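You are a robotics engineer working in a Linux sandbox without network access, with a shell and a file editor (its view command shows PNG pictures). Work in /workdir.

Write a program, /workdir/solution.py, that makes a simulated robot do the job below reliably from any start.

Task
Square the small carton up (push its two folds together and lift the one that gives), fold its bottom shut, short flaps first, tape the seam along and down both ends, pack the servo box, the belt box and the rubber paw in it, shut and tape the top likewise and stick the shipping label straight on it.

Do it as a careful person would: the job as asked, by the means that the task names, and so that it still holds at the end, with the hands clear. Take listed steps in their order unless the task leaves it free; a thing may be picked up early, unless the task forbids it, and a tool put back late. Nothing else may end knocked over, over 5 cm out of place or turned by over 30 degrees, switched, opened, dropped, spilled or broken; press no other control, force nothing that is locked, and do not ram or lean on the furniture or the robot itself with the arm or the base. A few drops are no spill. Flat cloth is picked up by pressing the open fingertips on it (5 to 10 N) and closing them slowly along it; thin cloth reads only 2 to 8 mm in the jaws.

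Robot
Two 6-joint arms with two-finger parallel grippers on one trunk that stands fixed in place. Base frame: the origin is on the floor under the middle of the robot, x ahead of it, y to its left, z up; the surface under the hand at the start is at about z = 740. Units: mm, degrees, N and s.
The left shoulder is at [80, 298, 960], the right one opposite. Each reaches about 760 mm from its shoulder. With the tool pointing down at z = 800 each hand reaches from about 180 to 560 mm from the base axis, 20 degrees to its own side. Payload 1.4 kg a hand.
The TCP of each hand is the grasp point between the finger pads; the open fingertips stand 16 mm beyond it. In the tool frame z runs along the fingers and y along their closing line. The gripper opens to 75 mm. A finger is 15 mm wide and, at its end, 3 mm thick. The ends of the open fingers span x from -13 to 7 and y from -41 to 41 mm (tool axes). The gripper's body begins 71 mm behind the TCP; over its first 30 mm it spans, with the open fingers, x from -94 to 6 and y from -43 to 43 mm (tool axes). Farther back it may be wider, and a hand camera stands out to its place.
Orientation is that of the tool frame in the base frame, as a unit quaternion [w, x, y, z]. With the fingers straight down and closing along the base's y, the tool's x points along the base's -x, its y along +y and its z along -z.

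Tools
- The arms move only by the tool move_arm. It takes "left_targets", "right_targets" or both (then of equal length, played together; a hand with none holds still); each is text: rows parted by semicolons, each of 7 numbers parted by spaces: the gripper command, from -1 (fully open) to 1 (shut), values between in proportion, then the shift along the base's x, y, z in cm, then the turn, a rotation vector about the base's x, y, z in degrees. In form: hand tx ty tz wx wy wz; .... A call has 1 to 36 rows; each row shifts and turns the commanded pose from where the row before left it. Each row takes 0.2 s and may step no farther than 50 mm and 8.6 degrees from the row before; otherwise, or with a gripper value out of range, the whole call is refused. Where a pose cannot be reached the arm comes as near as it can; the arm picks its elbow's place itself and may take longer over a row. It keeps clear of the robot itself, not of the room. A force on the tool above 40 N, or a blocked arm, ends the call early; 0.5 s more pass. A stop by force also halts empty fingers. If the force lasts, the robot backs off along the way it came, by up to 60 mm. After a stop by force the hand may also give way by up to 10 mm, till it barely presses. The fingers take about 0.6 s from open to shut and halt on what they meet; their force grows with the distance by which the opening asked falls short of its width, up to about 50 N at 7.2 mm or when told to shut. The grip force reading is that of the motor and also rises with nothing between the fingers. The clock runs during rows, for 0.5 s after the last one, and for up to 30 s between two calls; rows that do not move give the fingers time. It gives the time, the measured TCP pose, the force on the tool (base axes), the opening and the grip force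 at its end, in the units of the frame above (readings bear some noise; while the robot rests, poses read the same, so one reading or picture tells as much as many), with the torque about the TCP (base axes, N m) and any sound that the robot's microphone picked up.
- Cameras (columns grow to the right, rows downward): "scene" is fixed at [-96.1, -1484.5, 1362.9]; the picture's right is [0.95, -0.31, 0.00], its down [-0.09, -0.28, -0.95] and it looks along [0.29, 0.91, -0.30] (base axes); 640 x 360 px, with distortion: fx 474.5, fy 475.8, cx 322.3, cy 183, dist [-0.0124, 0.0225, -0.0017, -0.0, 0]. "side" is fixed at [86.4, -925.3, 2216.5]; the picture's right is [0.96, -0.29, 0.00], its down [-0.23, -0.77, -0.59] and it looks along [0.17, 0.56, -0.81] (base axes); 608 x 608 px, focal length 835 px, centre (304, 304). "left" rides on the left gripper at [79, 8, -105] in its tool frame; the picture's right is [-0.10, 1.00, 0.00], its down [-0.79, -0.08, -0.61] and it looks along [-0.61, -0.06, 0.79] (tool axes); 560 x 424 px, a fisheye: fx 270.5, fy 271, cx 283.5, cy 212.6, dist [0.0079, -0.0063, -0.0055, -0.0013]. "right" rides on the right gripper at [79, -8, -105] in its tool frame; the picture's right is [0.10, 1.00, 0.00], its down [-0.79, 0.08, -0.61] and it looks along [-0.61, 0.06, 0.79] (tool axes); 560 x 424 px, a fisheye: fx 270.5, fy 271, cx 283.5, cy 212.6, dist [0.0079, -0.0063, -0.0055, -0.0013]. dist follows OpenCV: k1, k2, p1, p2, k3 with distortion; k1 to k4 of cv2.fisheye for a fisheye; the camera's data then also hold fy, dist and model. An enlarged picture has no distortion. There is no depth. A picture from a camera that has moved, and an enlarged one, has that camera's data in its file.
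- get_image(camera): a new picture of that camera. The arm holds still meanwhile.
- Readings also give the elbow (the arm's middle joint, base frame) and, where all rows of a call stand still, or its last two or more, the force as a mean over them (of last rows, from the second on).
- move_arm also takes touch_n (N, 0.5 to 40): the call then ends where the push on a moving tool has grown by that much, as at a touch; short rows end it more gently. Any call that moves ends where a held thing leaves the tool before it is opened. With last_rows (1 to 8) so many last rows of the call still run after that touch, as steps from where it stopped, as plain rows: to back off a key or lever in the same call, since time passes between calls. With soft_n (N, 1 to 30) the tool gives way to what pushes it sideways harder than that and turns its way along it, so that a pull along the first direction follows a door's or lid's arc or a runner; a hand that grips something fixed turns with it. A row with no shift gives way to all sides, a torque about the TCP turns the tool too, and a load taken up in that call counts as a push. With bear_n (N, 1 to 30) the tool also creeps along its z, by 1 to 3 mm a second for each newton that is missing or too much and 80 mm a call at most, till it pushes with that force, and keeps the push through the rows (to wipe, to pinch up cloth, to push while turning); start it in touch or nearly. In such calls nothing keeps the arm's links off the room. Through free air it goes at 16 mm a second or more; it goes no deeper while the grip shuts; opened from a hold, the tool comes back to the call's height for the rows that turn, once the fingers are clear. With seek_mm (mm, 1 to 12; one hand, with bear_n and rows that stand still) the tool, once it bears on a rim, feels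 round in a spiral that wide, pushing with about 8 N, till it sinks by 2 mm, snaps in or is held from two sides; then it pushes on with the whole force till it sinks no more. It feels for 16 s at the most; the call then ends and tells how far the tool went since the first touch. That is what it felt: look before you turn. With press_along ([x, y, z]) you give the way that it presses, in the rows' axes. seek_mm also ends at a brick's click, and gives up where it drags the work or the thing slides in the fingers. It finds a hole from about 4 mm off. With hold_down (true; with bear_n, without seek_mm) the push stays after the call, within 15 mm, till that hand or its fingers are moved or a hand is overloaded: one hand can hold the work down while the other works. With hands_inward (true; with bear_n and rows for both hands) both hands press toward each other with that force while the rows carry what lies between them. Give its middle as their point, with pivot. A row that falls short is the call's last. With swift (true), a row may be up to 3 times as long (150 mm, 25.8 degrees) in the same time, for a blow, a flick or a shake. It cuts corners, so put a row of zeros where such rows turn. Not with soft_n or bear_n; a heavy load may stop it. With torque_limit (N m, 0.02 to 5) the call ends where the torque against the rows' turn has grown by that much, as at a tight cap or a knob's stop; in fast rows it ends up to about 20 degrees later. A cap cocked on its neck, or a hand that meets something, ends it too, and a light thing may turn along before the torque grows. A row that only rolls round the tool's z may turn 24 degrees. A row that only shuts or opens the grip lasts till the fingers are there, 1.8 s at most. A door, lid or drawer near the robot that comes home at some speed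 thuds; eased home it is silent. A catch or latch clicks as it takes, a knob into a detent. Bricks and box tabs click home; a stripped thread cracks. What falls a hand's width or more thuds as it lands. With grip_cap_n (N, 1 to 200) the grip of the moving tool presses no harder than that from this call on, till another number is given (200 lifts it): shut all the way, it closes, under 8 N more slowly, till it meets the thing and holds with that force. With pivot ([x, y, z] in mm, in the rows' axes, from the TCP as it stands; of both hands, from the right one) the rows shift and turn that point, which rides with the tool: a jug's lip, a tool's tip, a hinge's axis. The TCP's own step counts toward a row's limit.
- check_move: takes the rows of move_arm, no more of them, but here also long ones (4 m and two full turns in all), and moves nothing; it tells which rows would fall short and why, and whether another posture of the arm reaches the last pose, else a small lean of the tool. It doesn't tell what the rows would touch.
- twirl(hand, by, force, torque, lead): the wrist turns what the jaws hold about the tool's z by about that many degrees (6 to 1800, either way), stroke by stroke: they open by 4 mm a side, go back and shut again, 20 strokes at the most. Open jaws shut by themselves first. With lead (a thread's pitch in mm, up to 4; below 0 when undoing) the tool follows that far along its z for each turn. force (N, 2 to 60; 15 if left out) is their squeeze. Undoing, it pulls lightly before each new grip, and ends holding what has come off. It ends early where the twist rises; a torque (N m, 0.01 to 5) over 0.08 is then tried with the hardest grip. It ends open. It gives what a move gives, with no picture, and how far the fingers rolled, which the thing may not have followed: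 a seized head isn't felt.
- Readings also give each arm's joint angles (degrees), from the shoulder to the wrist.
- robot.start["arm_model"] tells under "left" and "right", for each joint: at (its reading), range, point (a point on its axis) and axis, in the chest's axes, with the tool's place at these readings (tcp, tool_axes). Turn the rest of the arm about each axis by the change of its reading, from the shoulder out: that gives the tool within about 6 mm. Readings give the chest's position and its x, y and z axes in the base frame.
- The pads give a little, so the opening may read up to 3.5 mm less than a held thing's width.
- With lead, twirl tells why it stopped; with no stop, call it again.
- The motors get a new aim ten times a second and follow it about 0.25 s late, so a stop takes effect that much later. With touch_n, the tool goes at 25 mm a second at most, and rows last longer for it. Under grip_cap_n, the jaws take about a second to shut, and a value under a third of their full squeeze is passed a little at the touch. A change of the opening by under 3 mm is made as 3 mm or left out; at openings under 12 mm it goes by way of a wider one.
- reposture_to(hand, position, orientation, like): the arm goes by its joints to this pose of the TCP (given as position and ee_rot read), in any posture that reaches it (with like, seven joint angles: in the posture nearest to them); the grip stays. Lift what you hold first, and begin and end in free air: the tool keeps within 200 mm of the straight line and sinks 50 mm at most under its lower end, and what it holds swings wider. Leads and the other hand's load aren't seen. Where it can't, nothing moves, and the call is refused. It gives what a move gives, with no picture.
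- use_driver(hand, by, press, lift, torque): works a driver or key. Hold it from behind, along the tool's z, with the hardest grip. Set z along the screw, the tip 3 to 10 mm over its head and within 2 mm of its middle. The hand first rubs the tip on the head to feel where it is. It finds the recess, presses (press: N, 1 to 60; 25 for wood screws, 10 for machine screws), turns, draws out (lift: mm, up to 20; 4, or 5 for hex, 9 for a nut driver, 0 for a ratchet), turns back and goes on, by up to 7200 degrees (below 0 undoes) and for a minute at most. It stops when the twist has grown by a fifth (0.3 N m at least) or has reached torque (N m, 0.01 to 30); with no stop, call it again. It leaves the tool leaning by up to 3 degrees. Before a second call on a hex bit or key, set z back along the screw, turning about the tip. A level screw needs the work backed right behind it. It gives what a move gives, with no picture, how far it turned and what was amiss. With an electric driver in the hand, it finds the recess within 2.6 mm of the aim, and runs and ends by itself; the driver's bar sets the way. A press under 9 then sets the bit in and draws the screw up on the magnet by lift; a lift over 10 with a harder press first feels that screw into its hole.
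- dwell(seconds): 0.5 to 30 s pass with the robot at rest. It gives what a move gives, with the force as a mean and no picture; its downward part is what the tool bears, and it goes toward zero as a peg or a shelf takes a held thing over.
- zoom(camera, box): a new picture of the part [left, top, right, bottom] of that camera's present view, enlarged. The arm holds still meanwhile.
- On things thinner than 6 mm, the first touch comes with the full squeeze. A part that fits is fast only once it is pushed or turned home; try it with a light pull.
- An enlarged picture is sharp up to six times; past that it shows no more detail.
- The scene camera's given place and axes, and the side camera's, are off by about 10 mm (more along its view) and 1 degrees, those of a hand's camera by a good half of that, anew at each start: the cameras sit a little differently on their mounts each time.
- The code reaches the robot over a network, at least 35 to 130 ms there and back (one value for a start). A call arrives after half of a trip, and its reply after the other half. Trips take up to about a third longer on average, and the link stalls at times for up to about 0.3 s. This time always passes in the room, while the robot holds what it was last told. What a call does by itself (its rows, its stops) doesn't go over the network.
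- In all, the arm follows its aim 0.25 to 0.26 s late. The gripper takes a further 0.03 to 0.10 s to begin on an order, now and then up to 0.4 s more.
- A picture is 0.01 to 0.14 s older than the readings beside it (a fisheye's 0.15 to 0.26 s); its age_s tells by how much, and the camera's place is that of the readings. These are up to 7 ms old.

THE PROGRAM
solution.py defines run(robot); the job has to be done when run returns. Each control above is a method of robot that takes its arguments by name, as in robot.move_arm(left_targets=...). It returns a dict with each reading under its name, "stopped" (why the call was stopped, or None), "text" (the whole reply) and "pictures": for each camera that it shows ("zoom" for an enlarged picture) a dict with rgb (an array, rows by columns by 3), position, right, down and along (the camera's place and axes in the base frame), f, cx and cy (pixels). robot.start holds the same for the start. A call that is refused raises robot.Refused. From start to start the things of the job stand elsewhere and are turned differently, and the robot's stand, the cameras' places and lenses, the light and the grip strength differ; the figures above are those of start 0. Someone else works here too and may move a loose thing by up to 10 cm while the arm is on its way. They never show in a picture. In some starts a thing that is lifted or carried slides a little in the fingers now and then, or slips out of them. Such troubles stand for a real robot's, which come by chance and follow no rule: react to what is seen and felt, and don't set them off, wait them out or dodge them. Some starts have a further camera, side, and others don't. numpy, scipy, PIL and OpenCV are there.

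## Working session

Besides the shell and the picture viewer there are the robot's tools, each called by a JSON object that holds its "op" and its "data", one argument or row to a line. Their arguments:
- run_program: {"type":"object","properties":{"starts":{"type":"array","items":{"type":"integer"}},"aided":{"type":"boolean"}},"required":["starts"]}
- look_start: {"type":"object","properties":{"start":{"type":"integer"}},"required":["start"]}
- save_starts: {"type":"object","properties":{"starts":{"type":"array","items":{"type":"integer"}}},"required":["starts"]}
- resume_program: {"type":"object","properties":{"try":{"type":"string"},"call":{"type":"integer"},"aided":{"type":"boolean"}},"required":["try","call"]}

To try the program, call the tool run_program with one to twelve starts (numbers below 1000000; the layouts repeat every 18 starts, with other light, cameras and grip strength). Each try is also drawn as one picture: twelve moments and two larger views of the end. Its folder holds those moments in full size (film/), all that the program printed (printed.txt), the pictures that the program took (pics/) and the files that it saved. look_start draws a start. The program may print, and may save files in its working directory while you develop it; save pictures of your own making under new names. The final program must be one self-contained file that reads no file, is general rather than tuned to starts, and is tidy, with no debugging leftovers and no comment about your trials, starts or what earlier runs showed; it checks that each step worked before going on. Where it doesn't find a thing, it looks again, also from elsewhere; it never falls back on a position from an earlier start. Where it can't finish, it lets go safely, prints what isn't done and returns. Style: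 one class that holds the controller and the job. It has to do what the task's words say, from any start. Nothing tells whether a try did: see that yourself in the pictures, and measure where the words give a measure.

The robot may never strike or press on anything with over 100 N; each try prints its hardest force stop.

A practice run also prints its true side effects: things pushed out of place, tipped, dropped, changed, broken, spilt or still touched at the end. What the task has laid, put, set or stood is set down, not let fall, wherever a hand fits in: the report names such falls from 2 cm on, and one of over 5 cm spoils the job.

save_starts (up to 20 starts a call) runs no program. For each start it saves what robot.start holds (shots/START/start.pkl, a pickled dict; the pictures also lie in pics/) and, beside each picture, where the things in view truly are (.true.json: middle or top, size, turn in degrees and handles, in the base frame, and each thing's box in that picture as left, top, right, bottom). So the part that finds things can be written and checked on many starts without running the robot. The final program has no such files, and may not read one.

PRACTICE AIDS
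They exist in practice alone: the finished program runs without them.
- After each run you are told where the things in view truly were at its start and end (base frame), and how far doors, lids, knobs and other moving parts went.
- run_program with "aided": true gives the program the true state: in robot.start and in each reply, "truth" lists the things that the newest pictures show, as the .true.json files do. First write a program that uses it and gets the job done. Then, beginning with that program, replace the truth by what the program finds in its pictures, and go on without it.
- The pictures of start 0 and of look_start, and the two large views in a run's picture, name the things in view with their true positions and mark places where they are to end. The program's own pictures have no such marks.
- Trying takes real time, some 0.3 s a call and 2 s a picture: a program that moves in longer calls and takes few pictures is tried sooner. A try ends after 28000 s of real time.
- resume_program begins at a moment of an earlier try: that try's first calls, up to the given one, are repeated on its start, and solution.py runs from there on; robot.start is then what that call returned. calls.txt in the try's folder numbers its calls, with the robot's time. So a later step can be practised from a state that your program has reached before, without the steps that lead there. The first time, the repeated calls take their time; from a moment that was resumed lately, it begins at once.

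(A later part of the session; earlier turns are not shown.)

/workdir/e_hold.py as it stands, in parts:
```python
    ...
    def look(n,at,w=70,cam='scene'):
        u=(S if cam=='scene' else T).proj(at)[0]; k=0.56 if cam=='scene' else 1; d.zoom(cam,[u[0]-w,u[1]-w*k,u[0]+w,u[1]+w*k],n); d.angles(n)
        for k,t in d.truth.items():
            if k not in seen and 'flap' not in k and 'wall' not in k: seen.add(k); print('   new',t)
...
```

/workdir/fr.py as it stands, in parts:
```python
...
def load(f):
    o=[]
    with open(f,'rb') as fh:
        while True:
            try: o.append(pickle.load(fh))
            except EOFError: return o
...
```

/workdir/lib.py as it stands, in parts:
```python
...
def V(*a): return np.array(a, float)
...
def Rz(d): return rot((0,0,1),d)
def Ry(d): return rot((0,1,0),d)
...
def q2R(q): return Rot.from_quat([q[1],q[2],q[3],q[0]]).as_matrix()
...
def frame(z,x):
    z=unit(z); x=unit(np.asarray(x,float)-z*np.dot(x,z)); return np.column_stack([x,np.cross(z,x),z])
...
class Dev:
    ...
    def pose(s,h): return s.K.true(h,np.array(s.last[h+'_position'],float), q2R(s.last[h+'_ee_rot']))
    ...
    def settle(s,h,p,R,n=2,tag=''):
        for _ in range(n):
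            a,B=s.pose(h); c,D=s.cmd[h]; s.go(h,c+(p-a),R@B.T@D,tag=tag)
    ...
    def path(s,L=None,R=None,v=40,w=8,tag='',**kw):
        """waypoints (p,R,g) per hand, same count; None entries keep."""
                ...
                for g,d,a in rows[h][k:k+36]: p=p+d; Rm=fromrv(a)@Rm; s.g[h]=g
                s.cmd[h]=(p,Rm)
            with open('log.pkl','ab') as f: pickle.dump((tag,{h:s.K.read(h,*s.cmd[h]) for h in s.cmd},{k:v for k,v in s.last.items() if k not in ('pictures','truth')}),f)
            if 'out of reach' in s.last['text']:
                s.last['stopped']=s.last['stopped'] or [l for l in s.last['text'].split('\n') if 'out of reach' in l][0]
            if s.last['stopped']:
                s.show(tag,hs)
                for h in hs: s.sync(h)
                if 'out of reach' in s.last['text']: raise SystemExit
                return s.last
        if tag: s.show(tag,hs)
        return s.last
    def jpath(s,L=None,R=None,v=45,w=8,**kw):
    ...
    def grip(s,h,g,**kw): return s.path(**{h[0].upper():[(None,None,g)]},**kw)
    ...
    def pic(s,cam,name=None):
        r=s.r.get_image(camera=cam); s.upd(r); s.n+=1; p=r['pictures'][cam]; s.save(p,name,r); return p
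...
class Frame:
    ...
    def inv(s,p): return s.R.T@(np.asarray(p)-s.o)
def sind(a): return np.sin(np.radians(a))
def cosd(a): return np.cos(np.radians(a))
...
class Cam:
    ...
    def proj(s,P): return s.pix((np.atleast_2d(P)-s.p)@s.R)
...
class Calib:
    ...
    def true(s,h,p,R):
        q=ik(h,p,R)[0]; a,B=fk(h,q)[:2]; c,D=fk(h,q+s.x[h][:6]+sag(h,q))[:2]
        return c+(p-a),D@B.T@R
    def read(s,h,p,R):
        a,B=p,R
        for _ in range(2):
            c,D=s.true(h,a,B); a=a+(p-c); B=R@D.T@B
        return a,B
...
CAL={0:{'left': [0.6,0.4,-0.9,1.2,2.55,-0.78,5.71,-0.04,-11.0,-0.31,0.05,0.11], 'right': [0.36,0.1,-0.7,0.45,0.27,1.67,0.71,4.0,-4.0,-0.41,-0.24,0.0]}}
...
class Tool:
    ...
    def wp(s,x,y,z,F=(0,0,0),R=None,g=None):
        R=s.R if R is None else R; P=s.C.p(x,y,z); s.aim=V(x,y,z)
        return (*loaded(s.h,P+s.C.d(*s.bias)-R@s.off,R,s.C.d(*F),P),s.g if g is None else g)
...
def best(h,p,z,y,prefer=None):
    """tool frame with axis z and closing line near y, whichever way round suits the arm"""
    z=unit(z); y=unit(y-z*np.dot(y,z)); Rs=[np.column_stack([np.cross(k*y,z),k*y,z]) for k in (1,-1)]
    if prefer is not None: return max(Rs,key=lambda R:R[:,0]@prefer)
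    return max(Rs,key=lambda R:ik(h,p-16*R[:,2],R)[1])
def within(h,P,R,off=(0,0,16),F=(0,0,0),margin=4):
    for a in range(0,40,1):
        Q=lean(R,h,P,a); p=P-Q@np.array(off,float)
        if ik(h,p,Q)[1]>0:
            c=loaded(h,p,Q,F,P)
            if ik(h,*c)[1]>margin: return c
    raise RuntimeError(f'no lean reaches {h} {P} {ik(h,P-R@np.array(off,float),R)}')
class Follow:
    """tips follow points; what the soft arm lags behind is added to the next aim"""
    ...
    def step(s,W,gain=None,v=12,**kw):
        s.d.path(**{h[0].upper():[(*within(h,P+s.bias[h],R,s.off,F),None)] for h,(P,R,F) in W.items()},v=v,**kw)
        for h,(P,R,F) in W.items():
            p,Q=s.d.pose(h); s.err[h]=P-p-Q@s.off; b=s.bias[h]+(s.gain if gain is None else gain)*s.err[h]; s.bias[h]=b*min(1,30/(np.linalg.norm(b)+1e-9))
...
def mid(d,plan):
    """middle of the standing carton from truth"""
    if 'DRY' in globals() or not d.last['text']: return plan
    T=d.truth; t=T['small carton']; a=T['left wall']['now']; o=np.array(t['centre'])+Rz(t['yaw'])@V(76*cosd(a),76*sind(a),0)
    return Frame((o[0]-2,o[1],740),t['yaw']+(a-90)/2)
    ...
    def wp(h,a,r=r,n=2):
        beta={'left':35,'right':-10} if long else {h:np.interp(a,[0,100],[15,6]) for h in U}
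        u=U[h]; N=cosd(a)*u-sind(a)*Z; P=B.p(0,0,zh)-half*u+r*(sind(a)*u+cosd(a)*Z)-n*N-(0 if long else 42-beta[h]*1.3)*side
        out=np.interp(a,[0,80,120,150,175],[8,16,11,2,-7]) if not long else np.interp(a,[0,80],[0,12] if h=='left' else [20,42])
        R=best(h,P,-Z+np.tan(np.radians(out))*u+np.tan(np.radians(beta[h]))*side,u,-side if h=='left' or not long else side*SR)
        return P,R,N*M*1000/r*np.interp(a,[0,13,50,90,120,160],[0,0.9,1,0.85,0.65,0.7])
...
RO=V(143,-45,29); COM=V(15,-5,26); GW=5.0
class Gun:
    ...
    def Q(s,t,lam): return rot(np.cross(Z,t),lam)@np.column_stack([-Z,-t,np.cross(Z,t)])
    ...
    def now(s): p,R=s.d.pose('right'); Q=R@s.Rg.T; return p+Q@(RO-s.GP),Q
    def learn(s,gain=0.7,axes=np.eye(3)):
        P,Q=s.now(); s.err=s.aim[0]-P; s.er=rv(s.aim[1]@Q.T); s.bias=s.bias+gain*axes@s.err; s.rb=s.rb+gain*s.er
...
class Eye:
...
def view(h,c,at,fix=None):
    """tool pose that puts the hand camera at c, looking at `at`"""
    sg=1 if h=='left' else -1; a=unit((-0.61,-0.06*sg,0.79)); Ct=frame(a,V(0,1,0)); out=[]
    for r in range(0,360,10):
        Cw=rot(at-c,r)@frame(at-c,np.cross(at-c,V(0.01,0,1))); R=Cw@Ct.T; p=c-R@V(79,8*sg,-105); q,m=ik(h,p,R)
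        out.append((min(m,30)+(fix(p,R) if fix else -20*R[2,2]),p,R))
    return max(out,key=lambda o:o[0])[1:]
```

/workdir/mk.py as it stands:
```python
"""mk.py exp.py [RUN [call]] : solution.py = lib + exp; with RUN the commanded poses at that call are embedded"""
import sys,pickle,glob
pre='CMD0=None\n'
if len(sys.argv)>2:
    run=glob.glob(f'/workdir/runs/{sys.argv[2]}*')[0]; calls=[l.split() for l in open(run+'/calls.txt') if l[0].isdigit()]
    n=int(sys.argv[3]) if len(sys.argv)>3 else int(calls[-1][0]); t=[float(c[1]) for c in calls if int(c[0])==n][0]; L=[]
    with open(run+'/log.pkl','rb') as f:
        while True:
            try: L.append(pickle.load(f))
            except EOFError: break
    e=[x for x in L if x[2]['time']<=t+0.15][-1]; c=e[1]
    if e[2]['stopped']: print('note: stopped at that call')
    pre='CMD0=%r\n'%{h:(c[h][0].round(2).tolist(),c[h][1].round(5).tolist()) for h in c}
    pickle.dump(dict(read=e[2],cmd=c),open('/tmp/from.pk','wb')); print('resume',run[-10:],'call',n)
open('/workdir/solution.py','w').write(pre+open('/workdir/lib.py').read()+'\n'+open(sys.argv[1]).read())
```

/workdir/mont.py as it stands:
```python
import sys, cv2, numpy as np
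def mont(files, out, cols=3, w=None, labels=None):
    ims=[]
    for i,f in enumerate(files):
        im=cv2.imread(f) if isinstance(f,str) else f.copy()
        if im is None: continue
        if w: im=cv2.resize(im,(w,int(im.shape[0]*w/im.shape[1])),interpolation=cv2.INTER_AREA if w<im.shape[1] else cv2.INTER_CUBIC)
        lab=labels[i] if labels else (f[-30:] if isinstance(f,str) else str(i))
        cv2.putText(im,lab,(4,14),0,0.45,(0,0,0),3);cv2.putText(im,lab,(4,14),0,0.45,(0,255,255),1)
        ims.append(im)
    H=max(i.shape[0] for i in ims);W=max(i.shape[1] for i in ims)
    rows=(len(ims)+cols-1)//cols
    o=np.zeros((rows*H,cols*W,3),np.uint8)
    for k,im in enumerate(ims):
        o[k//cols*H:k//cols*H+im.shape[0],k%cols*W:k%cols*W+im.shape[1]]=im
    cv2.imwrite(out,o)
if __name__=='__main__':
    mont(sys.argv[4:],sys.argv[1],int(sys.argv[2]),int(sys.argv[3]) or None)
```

View /workdir/v/a.png

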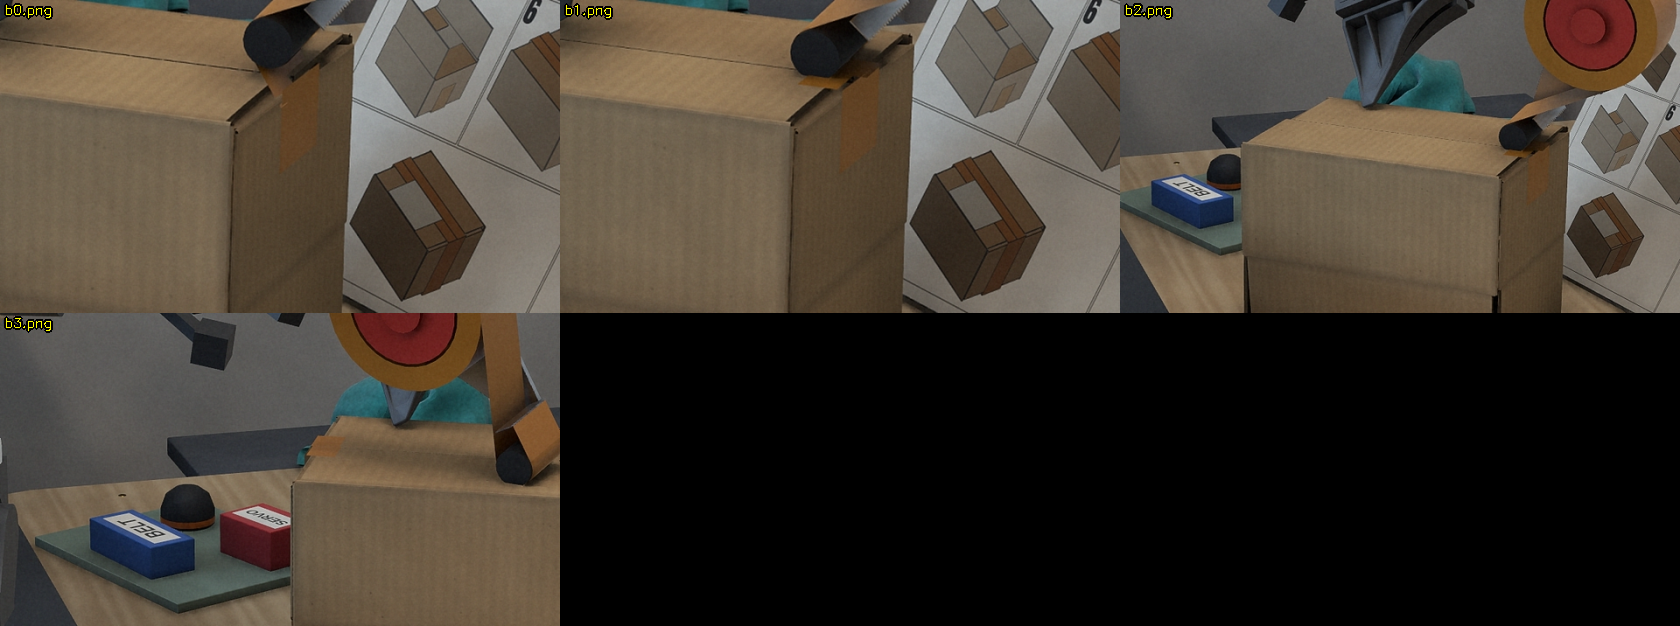

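```bash
cd /workdir && python3 - <<'E'
exec(open('lib.py').read())
out=[]
for f in ('049_start0/b1','049_start0/b2','046_start0/x0','045_start0/c15b'):
    o=pickle.load(open(f'runs/{f}.pkl','rb')); c=Cam(o['pic']); K=Calib(); K.x={h:np.array(x) for h,x in CAL[0].items()}; r=o['read']
    p,R=K.true('right',np.array(r['right_position']),q2R(r['right_ee_rot'])); Rg=frame(V(sind(15),0,-cosd(15)),V(1,0,0)); Q=R@Rg.T; P=p+Q@(RO-V(-70,-15,20))
    print(f,P,'axis elev',np.degrees(np.arcsin(Q[2,2])),[ (t['centre'],t['yaw'],t['tilt'],t.get('foot_top_z'),t.get('handles')) for t in o['truth'] if 'gun' in t['name']],'pred',P+Q@(V(0,0,29)-RO), r['right_moment'])
    u=c.proj(P)[0]; im=c.rgb[:,:,::-1]; w=int(c.f[0]*60/np.linalg.norm(P-c.p)); x,y=int(u[0]),int(u[1]); print(im.shape,u,w)
    im=cv2.copyMakeBorder(im,400,400,400,400,0)[y+400-w:y+400+w,x+400-int(1.3*w):x+400+int(1.3*w)]; out.append(cv2.resize(im,(780,600),interpolation=cv2.INTER_CUBIC))
cv2.imwrite('v/a.png',np.vstack([np.hstack(out[:2]),np.hstack(out[2:])]))
E
```

```text
049_start0/b1 [ 471.8 -128.   922.3] axis elev -0.2639992367715778 [([520.0, -166.0, 1065.0], 63.0, 96, [907.0, 1223.0], [[502.0, -164.0, 1159.0]])] pred [ 510.2 -164.9 1062.4] [0.11, 0.26, 0.01]
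(358, 640, 3) [273.7  99.4] 148
049_start0/b2 [ 471.8 -127.8  922.3] axis elev -0.30341522214329736 [([519.0, -166.0, 1065.0], 63.0, 96, [908.0, 1223.0], [[502.0, -164.0, 1159.0]])] pred [ 510.1 -164.5 1062.5] [0.15, 0.18, 0.0]
(358, 640, 3) [438.9 179. ] 84
046_start0/x0 [ 444.4 -121.4  923.5] axis elev 0.8789747434475386 [([461.0, -142.0, 1074.0], -49.0, 92, [910.0, 1238.0], [[440.0, -113.0, 1162.0]])] pred [ 455.8 -136.4 1072.2] [-0.04, 0.22, 0.04]
(358, 640, 3) [228.6  82.3] 148
045_start0/c15b [ 447.2 -117.9  921.5] axis elev 0.32050147190880807 [([455.0, -130.0, 1075.0], -56.0, 91, [910.0, 1240.0], [[432.0, -94.0, 1160.0]])] pred [ 450.7 -122.1 1071.3] [-0.31, 0.15, 0.01]
(358, 640, 3) [279.7 179.5] 148
```

View /workdir/v/a.png

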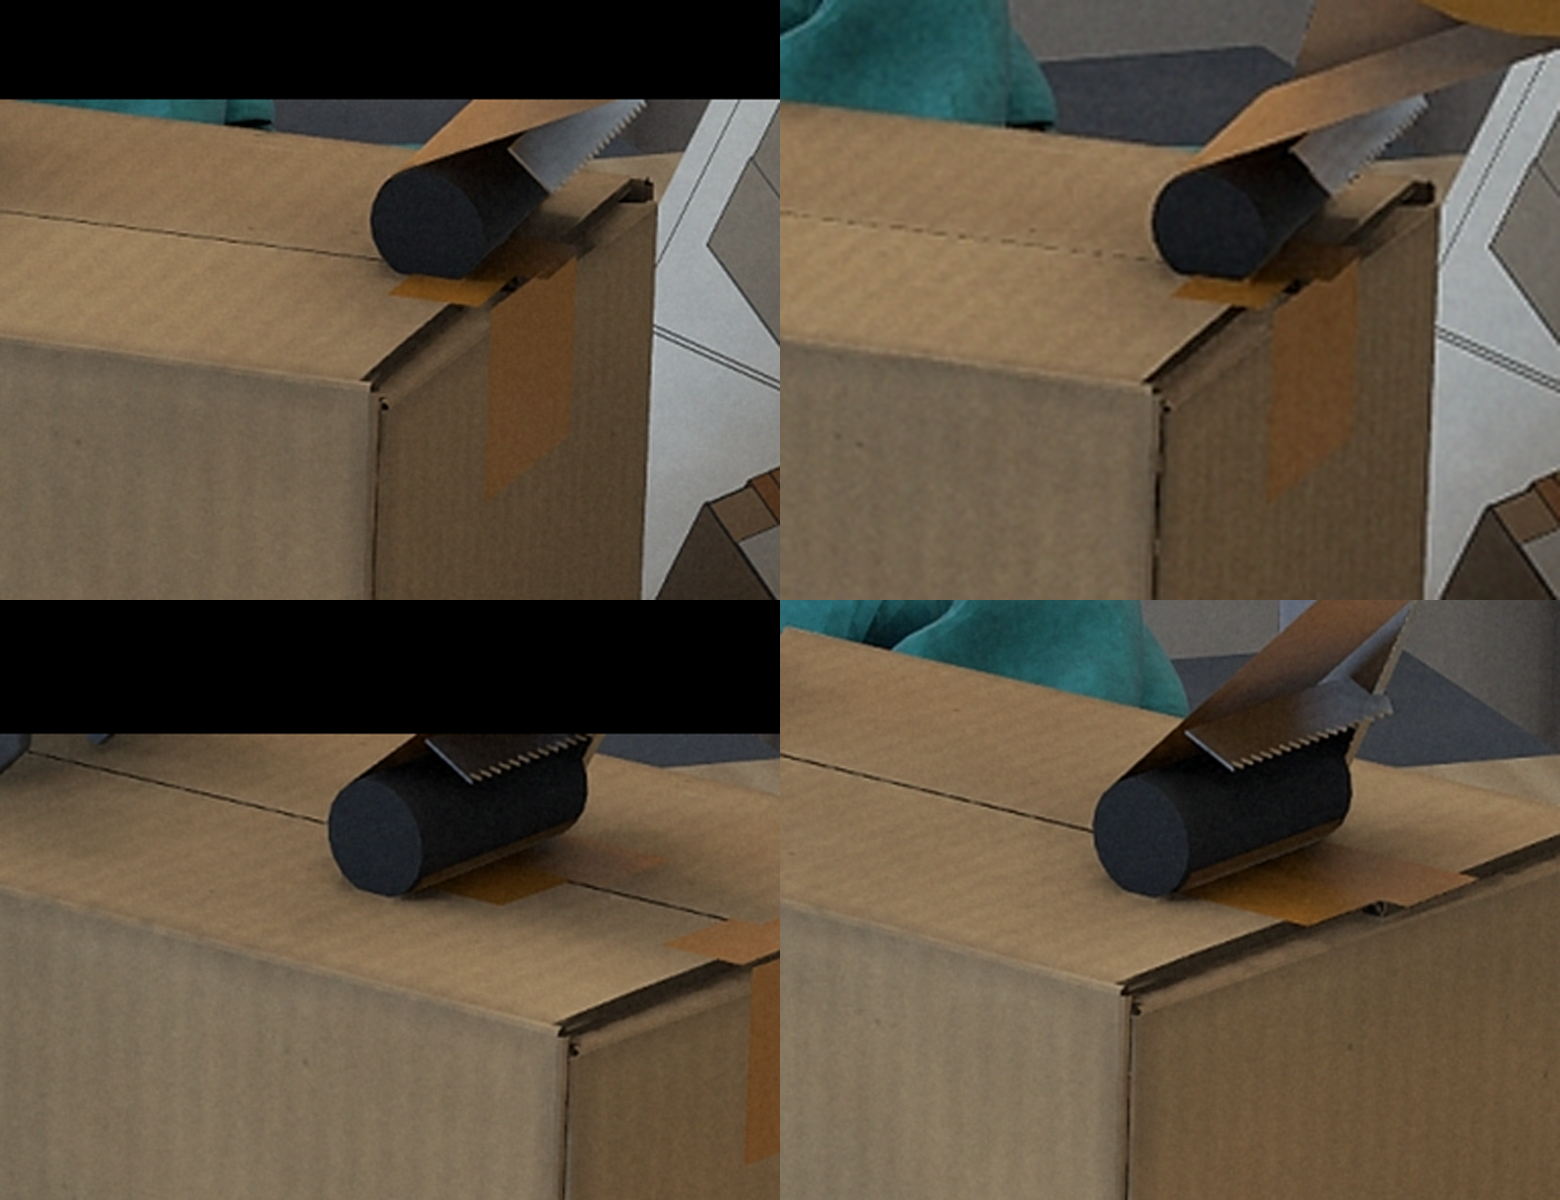

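```bash
cd /workdir
python3 - <<'E'
exec(open('lib.py').read())
import glob
for f in ['043_start0/a0','043_start0/a1','043_start0/a3','048_start0/a2','048_start0/b0','048_start0/b1','049_start0/a2','049_start0/b0','049_start0/b2','046_start0/w2','046_start0/x2','046_start0/y5']:
    o=pickle.load(open(f'runs/{f}.pkl','rb')); K=Calib(); K.x={h:np.array(x) for h,x in CAL[0].items()}; r=o['read']
    p,R=K.true('right',np.array(r['right_position']),q2R(r['right_ee_rot'])); Rg=frame(V(sind(15),0,-cosd(15)),V(1,0,0)); Q=R@Rg.T
    for t in o['truth']:
        if 'gun' in t['name']:
            c=Q.T@(np.array(t['centre'])-p)+V(-70,-15,20); h=Q.T@(np.array(t['handles'][0])-p)+V(-70,-15,20); print(f,c,h,'pitch %.1f'%np.degrees(np.arctan2((c-h)[2],(c-h)[0])),r['right_width'],r['right_finger_force'])
E
```

```text
043_start0/a0 [ 2.2  4.4 30.5] [-91.4 -13.5  30.4] pitch 0.1 21.8 49.3
043_start0/a1 [ 1.7  4.1 28.9] [-91.5 -13.7  28.8] pitch 0.1 21.8 49.2
043_start0/a3 [ 1.2  7.5 26.2] [-92. -11.  33.] pitch -4.1 21.8 49.9
048_start0/a2 [ 0.9  4.5 27.1] [-92.3 -13.5  27.7] pitch -0.4 21.8 49.8
048_start0/b0 [-1.8  9.8 30.5] [-94.8  -9.5  31.7] pitch -0.7 21.8 50.2
048_start0/b1 [ 1.5 12.2 30.7] [-92.1  -8.7  30.3] pitch 0.2 21.8 49.6
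049_start0/a2 [ 0.8  3.4 28.1] [-93.3 -14.3  29.1] pitch -0.6 21.8 49.7
049_start0/b0 [-0.6  7.7 24.6] [-93.5 -12.1  33.7] pitch -5.6 21.8 49.9
049_start0/b2 [-2.9  7.4 24. ] [-96.  -11.7  33.6] pitch -5.9 21.8 50.5
046_start0/w2 [-2.9 11.  30.9] [-95.2  -9.   32.5] pitch -1.0 21.8 49.3
046_start0/x2 [ 4.9  7.1 23.8] [-88.  -12.4  28.2] pitch -2.7 21.8 50.0
046_start0/y5 [ 7.6  7.3 23.9] [-85.9 -11.1  29. ] pitch -3.1 21.8 49.4
```

```bash
cd /workdir && cat > e.py <<'E'
def run(robot):
    d=Dev(robot); look=Eye(d); B1=Frame((406,-68,740),-42); B=mid(d,B1); G=Frame((400,-502,740),8); g=Gun(d,x=-42); H=175; Rg0=g.Rg
    G1=Frame(G.p(*g.GP)-Rz(18)@g.GP,18); R=G1.R@g.Rg
    RL=best('left',B.p(-60,0,230),B.d(0.7,0,-1),B.d(0,1,0),B.d(-1,0,0))
    def inhand(n,use=True):
        d.pic('right',n); d.pic('scene')
        if not d.last['text']: return
        p,R=d.pose('right'); Q=R@Rg0.T; t=d.truth['red tape gun']; c=Q.T@(np.array(t['centre'])-p)+g.GP; h=Q.T@(np.array(t['handles'][0])-p)+g.GP; a=np.degrees(np.arctan2((c-h)[2],(c-h)[0])); print(n,c,h,a)
        if use: g.Rg=Ry(a)@Rg0
    d.jpath(R=[(G1.p(*g.GP+V(-10,0,150)),R,-0.6)],L=[(*within('left',B.p(-40,0,255),RL),-1)]); d.pic('right','g0'); d.go('right',G1.p(*g.GP+V(-10,0,45))); d.go('right',G1.p(*g.GP),v=10); d.settle('right',G1.p(*g.GP),R,1)
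    d.grip('right',1,tag='grip'); inhand('g1',0)
    d.path(R=[g.wp(G1.p(*RO+V(0,0,z)),G1.R,w=w) for z,w in ((5,1),(130,1))],v=15); inhand('g2',0)
    f=Follow(d,gain=0.4)
    for z,N,gg in ((222,0,-1),(205,6,-1),(190,10,-0.6),(180,13,0),(176,15,0.2)):
        d.g['left']=gg; f.step({'left':(B.p(-40,0,z),RL,-N*Z)})
    look('a2',B.p(0,0,170)); B=mid(d,B1); t=B.d(-1,0,0)
    d.jpath(R=[g.wp(B.p(170,-130,200),g.Q(t,0)),g.wp(B.p(150,0,150),g.Q(t,0))],v=30,w=5); inhand('g3')
    def go(x,z,lam,F=0,a=0,v=10,gain=0.5,drag=0):
        n=B.d(cosd(a),0,sind(a)); d.path(R=[g.wp(B.p(x,0,z),g.Q(t,lam),-F*n+drag*B.d(-sind(a),0,cosd(a)))],v=v,w=4); g.learn(gain,np.eye(3)-np.outer(n,n)*(F>0))
        print(f'  {x:.0f} {z:.0f} {lam} F{F}',np.round(B.inv(g.now()[0])).astype(int),np.round(B.R.T@d.last['right_wrist_force']).astype(int),np.round(B.R.T@g.bias).astype(int),d.last.get('heard') or '')
    go(145,145,-5,gain=0.7); go(135,145,-5); go(130,145,-5,gain=0.3); b0=g.bias.copy()
    for F in (3,5,6,7):
        go(120,145,-5,F,v=5)
        if d.last.get('heard'): break
    go(118,158,-5,F+1,v=5,drag=2); go(118,167,-5,F+1,v=5,drag=2); go(118,170,-5,2,v=5,gain=0); g.bias=b0.copy(); go(114,187,-5,v=5,gain=0,drag=1); go(96,187,-5,v=5,gain=0.3,a=90,drag=1)
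    go(94,182,-5,9,90,v=5,drag=1); go(75,182,-5,9,90,v=5,drag=2); look('b1',B.p(113,0,150),40); inhand('g4',0); d.pic('left','g4l')
    R2=best('left',B.p(-60,55,230),B.d(0.45,-0.8,-1),B.d(0,1,0),B.d(-1,0,0))
    d.path(L=[within('left',B.p(-45,0,195),RL),(*within('left',B.p(-60,55,200),R2),1)],v=15); f.bias['left']*=0
    for z,N in ((185,0),(176,8),(176,14)): f.step({'left':(B.p(-60,55,z),R2,-N*Z)})
    for x,lam in ((50,8),(22,20),(-8,32),(-40,42),(-70,50),(-90,52),(-100,52)): go(x,182,lam,9,90,v=8,drag=2)
    look('b2',B.p(0,0,170),70); inhand('g5',0)
    g.bias=b0.copy(); go(-104,186,52,v=5,gain=0); go(-130,186,52,v=5,gain=0.3,a=90,drag=1); go(-132,160,52,v=5,a=180,drag=1,gain=0.3); go(-128,158,52,v=5,a=180,drag=1,gain=0.3)
    for F in (3,5,6,7):
        go(-122,157,52,F,180,v=5,drag=1)
        if d.last.get('heard'): break
    go(-122,142,52,F+1,180,v=5,drag=2); go(-122,122,52,F+1,180,v=5,drag=2); look('b3',B.p(-90,0,170),55)
    for lam in (47,42,37,32,27,22):
        go(-122,122,lam,3,180,v=5)
        if 'snap' in str(d.last.get('heard')): break
    look('b4',B.p(-90,0,170),55); go(-150,130,lam); go(-160,220,lam)
    d.path(L=[within('left',B.p(-60,65,200),R2),within('left',B.p(-60,120,240),R2)],v=15)
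    d.jpath(R=[g.wp(B.p(100,-150,260),g.Q(t,0))],v=30,w=5)
    d.jpath(L=[(*view('left',V(330,200,1060),B.p(-113,0,150)),-1)]); d.pic('left','b5'); look('b6',B.p(0,0,170),70)
E
sed -i "s/if 'out of reach' in s.last\['text'\]: raise SystemExit/if 'out of reach' in s.last['text'] or 'blocked' in s.last['text']: raise SystemExit/" lib.py
python3 mk.py e.py 047 && python3 dry.py 0 047_start0/lx.pkl -g
```

```text
resume 047_start0 call 125
dry ok, t=102
call: armgap lowL lowR marginL marginR beam
0: 95 182 155 35 7 65 | 1: 314 182 50 43 7 65 | 2: 317 182 5 43 5 65 | 3: 318 182 5 43 5 65 | 4: 318 182 6 43 5 65 | 5: 312 182 17 43 5 65 | 6: 311 182 155 46 5 65 | 7: 311 177 155 51 5 65 | 8: 318 156 155 49 5 65 | 9: 325 144 155 46 5 65 | 10: 325 131 155 46 5 65 | 11: 272 131 161 46 8 65 | 12: 177 131 182 46 23 65 | 13: 182 131 182 46 38 65 | 14: 174 131 182 46 39 65 | 15: 169 131 182 46 40 65 | 16: 146 131 182 46 38 65 | 17: 124 131 182 46 39 65 | 18: 107 131 182 46 41 65 | 19: 93 131 182 46 45 65 | 20: 86 131 182 46 47 65 | 21: 85 131 182 46 50 65 | 22: 87 131 182 46 52 65 | 23: 107 131 182 46 58 65 | 24: 102 131 182 46 60 65 | 25: 97 131 182 46 57 65 | 26: 95 131 182 46 52 65 | 27: 88 144 182 27 52 65 | 28: 130 182 182 29 52 65 | 29: 133 151 182 31 52 65 | 30: 135 140 182 29 52 65 | 31: 90 140 182 29 48 65 | 32: 59 140 182 29 39 65 | 33: 54 140 182 29 33 65 | 34: 55 140 182 29 33 65 | 35: 65 140 182 29 33 65 | 36: 93 140 182 29 36 65 | 37: 88 140 182 29 40 65 | 38: 73 140 182 29 29 65 | 39: 63 140 182 29 27 65 | 40: 63 140 182 29 27 65 | 41: 66 140 182 29 30 65 | 42: 70 140 182 29 31 65 | 43: 77 140 182 29 32 65 | 44: 84 140 182 29 35 65 | 45: 91 140 182 29 38 65 | 46: 97 140 182 29 39 65 | 47: 90 140 182 29 35 65 | 48: 91 140 182 29 35 65 | 49: 101 140 182 29 37 65 | 50: 96 140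 182 29 39 65 | 51: 91 140 182 29 40 65 | 52: 86 140 182 29 40 65 | 53: 82 140 182 29 40 65 | 54: 87 140 182 29 41 65 | 55: 65 140 182 29 46 65 | 56: 67 154 182 5 60 65 | 57: 115 182 182 5 28 65 | 58: 274 182 182 9 28 65
```

{"op": "resume_program", "data": {
  "try": "047_start0",
  "call": 125,
  "aided": true
}}

```text
start 0: the program ran to its end; ended at 308 s after 72 calls; force stops 0; side effects: parcel gun is still touched; picture: runs/050_start0/film.png
truly, at the start (base frame, mm): small carton middle [419.0, -71.0, 742.0], turned -84.0 degrees; servo box middle [389.0, 236.0, 764.0], turned 114.0 degrees; small carton inside top [377.0, -75.0, 818.0], turned -84.0 degrees; belt box middle [294.0, 255.0, 761.0], turned 109.0 degrees; rubber paw middle [350.0, 333.0, 764.0], turned -69.0 degrees; shipping label middle [541.0, 209.0, 815.0], turned -98.0 degrees; order board middle [335.0, 271.0, 744.0], turned 111.0 degrees; small carton left bottom flap middle [334.0, -45.0, 748.0], turned to 0.0 degrees (shut 90.0, open 0.0); small carton front bottom flap middle [333.0, -80.0, 742.0], turned to 0.0 degrees (shut 90.0, open 0.0); small carton left wall middle [416.0, -36.0, 748.0], turned to 2.0 degrees (shut 90.0, open 0.0); small carton back bottom flap middle [348.0, -229.0, 751.0], turned to 0.0 degrees (shut 90.0, open 0.0); label feeder middle [567.0, 205.0, 777.0], turned -98.0 degrees; small carton right bottom flap middle [356.0, -264.0, 744.0], turned to -0.0 degrees (shut 90.0, open 0.0); small carton back wall middle [434.0, -221.0, 751.0], turned to 178.0 degrees (shut 90.0, open 0.0); small carton left top flap middle [498.0, -28.0, 748.0], turned to 0.0 degrees (shut 90.0, open 0.0); small carton front top flap middle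 [505.0, -63.0, 742.0], turned to 0.0 degrees (shut 90.0, open 0.0)
truly, at the end (base frame, mm): small carton middle [355.0, -122.0, 864.0], turned -41.0 degrees; servo box middle [389.0, 236.0, 764.0], turned 114.0 degrees; small carton inside top [405.0, -64.0, 906.0], turned -41.0 degrees; belt box middle [294.0, 255.0, 761.0], turned 109.0 degrees; rubber paw middle [350.0, 333.0, 764.0], turned -69.0 degrees; shipping label middle [541.0, 209.0, 815.0], turned -98.0 degrees; red tape gun middle [415.0, -284.0, 1142.0], turned -83.0 degrees; small carton left bottom flap middle [350.0, -19.0, 906.0], turned to 93.0 degrees (shut 90.0, open 0.0); small carton left wall middle [323.0, 7.0, 864.0], turned to 87.4 degrees (shut 90.0, open 0.0); small carton back bottom flap middle [435.0, -39.0, 912.0], turned to 90.5 degrees (shut 90.0, open 0.0); small carton back wall middle [460.0, -10.0, 864.0], turned to 92.6 degrees (shut 90.0, open 0.0); small carton front bottom flap middle [379.0, -94.0, 912.0], turned to 90.3 degrees (shut 90.0, open 0.0); small carton left top flap middle [323.0, 7.0, 781.0], turned to 0.0 degrees (shut 90.0, open 0.0); small carton right bottom flap middle [464.0, -114.0, 903.0], turned to 98.3 degrees (shut 90.0, open 0.0); small carton back top flap middle [460.0, -11.0, 778.0], turned to 0.8 degrees (shut 90.0, open 0.0); order board middle [335.0, 271.0, 744.0], turned 111.0 degrees
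truly, parts that move: small carton left bottom flap turns from 90 (shut) to 0 (open) degrees: 0 at the start, 0 to 93.1 on the way, 93 at the end; small carton front bottom flap turns from 90 (shut) to 0 (open) degrees: 0 at the start, 0 to 90.4 on the way, 90.3 at the end; small carton left wall turns from 90 (shut) to 0 (open) degrees: 2 at the start, 2 to 87.5 on the way, 87.4 at the end; small carton back bottom flap turns from 90 (shut) to 0 (open) degrees: 0 at the start, 0 to 90.5 on the way, 90.5 at the end; small carton right bottom flap turns from 90 (shut) to 0 (open) degrees: -0 at the start, -0 to 98.4 on the way, 98.3 at the end; small carton back wall turns from 90 (shut) to 0 (open) degrees: 178 at the start, 92.5 to 178 on the way, 92.6 at the end; small carton left top flap turns from 90 (shut) to 0 (open) degrees: 0 at the start, 0 to 0 on the way, 0 at the end; small carton front top flap turns from 90 (shut) to 0 (open) degrees: 0 at the start, 0 to 7.3 on the way, 7 at the end
31   2 143] [ 2  0 -5] [ 0  1 -4] 
  120 145 -5 F3 [120   1 144] [ 2  0 -5] [ 0  0 -4] 
  120 145 -5 F5 [118   1 144] [ 9  3 -3] [ 0  0 -3] rip
  118 158 -5 F6 [117   1 159] [ 5 -1 -7] [ 0  0 -3] rip
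  118 167 -5 F6 [117   1 167] [ 5 -1 -6] [ 0 -1 -4] 
  118 170 -5 F2 [116   1 176] [ 1  0 -5] [ 0 -1 -4] rip
  114 187 -5 F0 [114   1 186] [ 0 -1 -6] [ 0  1 -4] 
  96 187 -5 F0 [ 84  -1 185] [ 4  4 -2] [ 4  1 -4] 
  94 182 -5 F9 [ 84  -2 181] [-1 -1  4] [ 9  2 -4] rip
  75 182 -5 F9 [ 71   1 181] [3 1 6] [11  2 -4] 
b1 walls L/R/B 87.5 87.5 92.5 | b LRFB 93.0 98.3 90.4 90.5 | t LRFB 0.0 -0.1 7.0 -0.3 | [355.0, -125.0, 863.0] -41.0 90 call 36
g4 [-3.   6.3 30.2] [-96.6 -12.7  32.4] -1.3485848051267162
  50 182 8 F9 [ 46   2 182] [2 0 6] [13  0 -4] rip
  22 182 20 F9 [ 21   4 182] [2 0 5] [13 -2 -4] rip, rip
  -8 182 32 F9 [-11   4 182] [2 1 5] [14 -4 -4] rip
  -40 182 42 F9 [-38   6 183] [ 0 -2  5] [14 -6 -4] rip
  -70 182 50 F9 [-66   1 183] [2 0 4] [12 -7 -4] rip, rip
  -90 182 52 F9 [-87  -1 183] [ 2 -2  3] [10 -7 -4] rip
  -100 182 52 F9 [-98   0 183] [ 2 -1  3] [ 9 -6 -4] 
b2 walls L/R/B 87.4 87.4 92.6 | b LRFB 93.0 98.3 90.4 90.5 | t LRFB 0.0 -0.1 7.0 0.2 | [354.0, -125.0, 863.0] -41.0 90 call 51
g5 [ 6.6  7.9 28.2] [-86.9 -12.   27.7] 0.26380556803667293
  -104 186 52 F0 [-103    0  189] [ 1 -1 -6] [ 0  1 -4] 
  -130 186 52 F0 [-137    4  186] [ 2 -2 -4] [ 2  0 -4] 
  -132 160 52 F0 [-135    1  161] [ 0  0 -3] [ 3 -1 -5] 
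  -128 158 52 F0 [-129   -3  155] [-2  1 -4] [ 4  0 -4] 
  -122 157 52 F3 [-127    0  153] [-7  2 -4] [ 4  0 -2] rip
  -122 142 52 F4 [-127    0  143] [-5  0 -3] [ 4  0 -2] 
  -122 122 52 F4 [-127    0  121] [-4  0 -2] [ 4 -1 -2] rip
b3 walls L/R/B 87.4 87.4 92.6 | b LRFB 93.0 98.3 90.4 90.5 | t LRFB 0.0 -0.1 7.0 0.2 | [354.0, -125.0, 863.0] -41.0 90 call 61
  -122 122 47 F3 [-127    5  125] [-5  2 -5] [ 4 -3 -3] 
  -122 122 42 F3 [-127    3  125] [-5  2 -5] [ 4 -5 -5] 
  -122 122 37 F3 [-128    3  126] [-6  1 -3] [ 4 -6 -7] snap
b4 walls L/R/B 87.4 87.4 92.6 | b LRFB 93.0 98.3 90.3 90.5 | t LRFB 0.0 -0.1 7.0 0.2 | [354.0, -125.0, 863.0] -41.0 90 call 65
  -150 130 37 F0 [-146   -5  130] [ 3 -3 -6] [ 2 -4 -6] 
  -160 220 37 F0 [-159   -2  214] [ 1 -2 -5] [ 1 -2 -3] 
b6 walls L/R/B 87.4 87.4 92.6 | b LRFB 93.0 98.3 90.3 90.5 | t LRFB 0.0 -0.1 7.0 0.8 | [355.0, -122.0, 864.0] -41.0 90 call 72
   new {'name': 'order board', 'centre': [335.0, 271.0, 744.0], 'size': [200.0, 160.0, 8.0], 'yaw': 111.0, 'tilt': 0, 'foot_top_z': [740.0, 748.0]}
```

```bash
cd /workdir && cp e.py e_tape.py; head -12 runs/050_start0/printed.txt | cut -c1-150; cd runs/050_start0; python3 ../../mont.py /workdir/v/a.png 3 600 b6.png b5.png b4.png g0.png g1.png g3.png g4.png g4l.png g5.png
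```

```text
grip t=212.2 | r p[ 360.4 -524.   759.4] e[ 0.6 -5.6  5.2] er[-0.5 -0.2 -0.2] F[-0.9  0.8  1.5] w21.8
g1 [ 2.3  3.4 29.8] [-90.5 -14.4  29.6] 0.10736047032170888
g2 [ 1.7  3.4 28.2] [-91.5 -14.4  27.8] 0.2630451493400474
a2 walls L/R/B 87.5 87.5 92.5 | b LRFB 93.0 98.3 90.4 90.3 | t LRFB 0.0 -0.1 6.9 -0.3 | [355.0, -125.0, 864.0] -41.0 90 call 19
   new {'name': 'red tape gun', 'centre': [396.0, -494.0, 897.0], 'size': [307.0, 125.0, 58.0], 'yaw': 18.0, 'tilt': 1, 'foot_top_z': [867.0, 928.0], 
   new {'name': 'small carton inside', 'top': [405.0, -67.0, 906.0], 'size': [208.0, 138.0], 'yaw': -41.0}
g3 [-0.8  5.6 30.5] [-94.9 -13.2  31.6] -0.658521360754584
  145 145 -5 F0 [142  -2 149] [-3 -1 -5] [ 2  1 -3] 
  135 145 -5 F0 [138   0 149] [-1 -2 -4] [ 1  1 -5] 
  130 145 -5 F0 [131   2 143] [ 2  0 -5] [ 0  1 -4] 
  120 145 -5 F3 [120   1 144] [ 2  0 -5] [ 0  0 -4] 
  120 145 -5 F5 [118   1 144] [ 9  3 -3] [ 0  0 -3] rip
```

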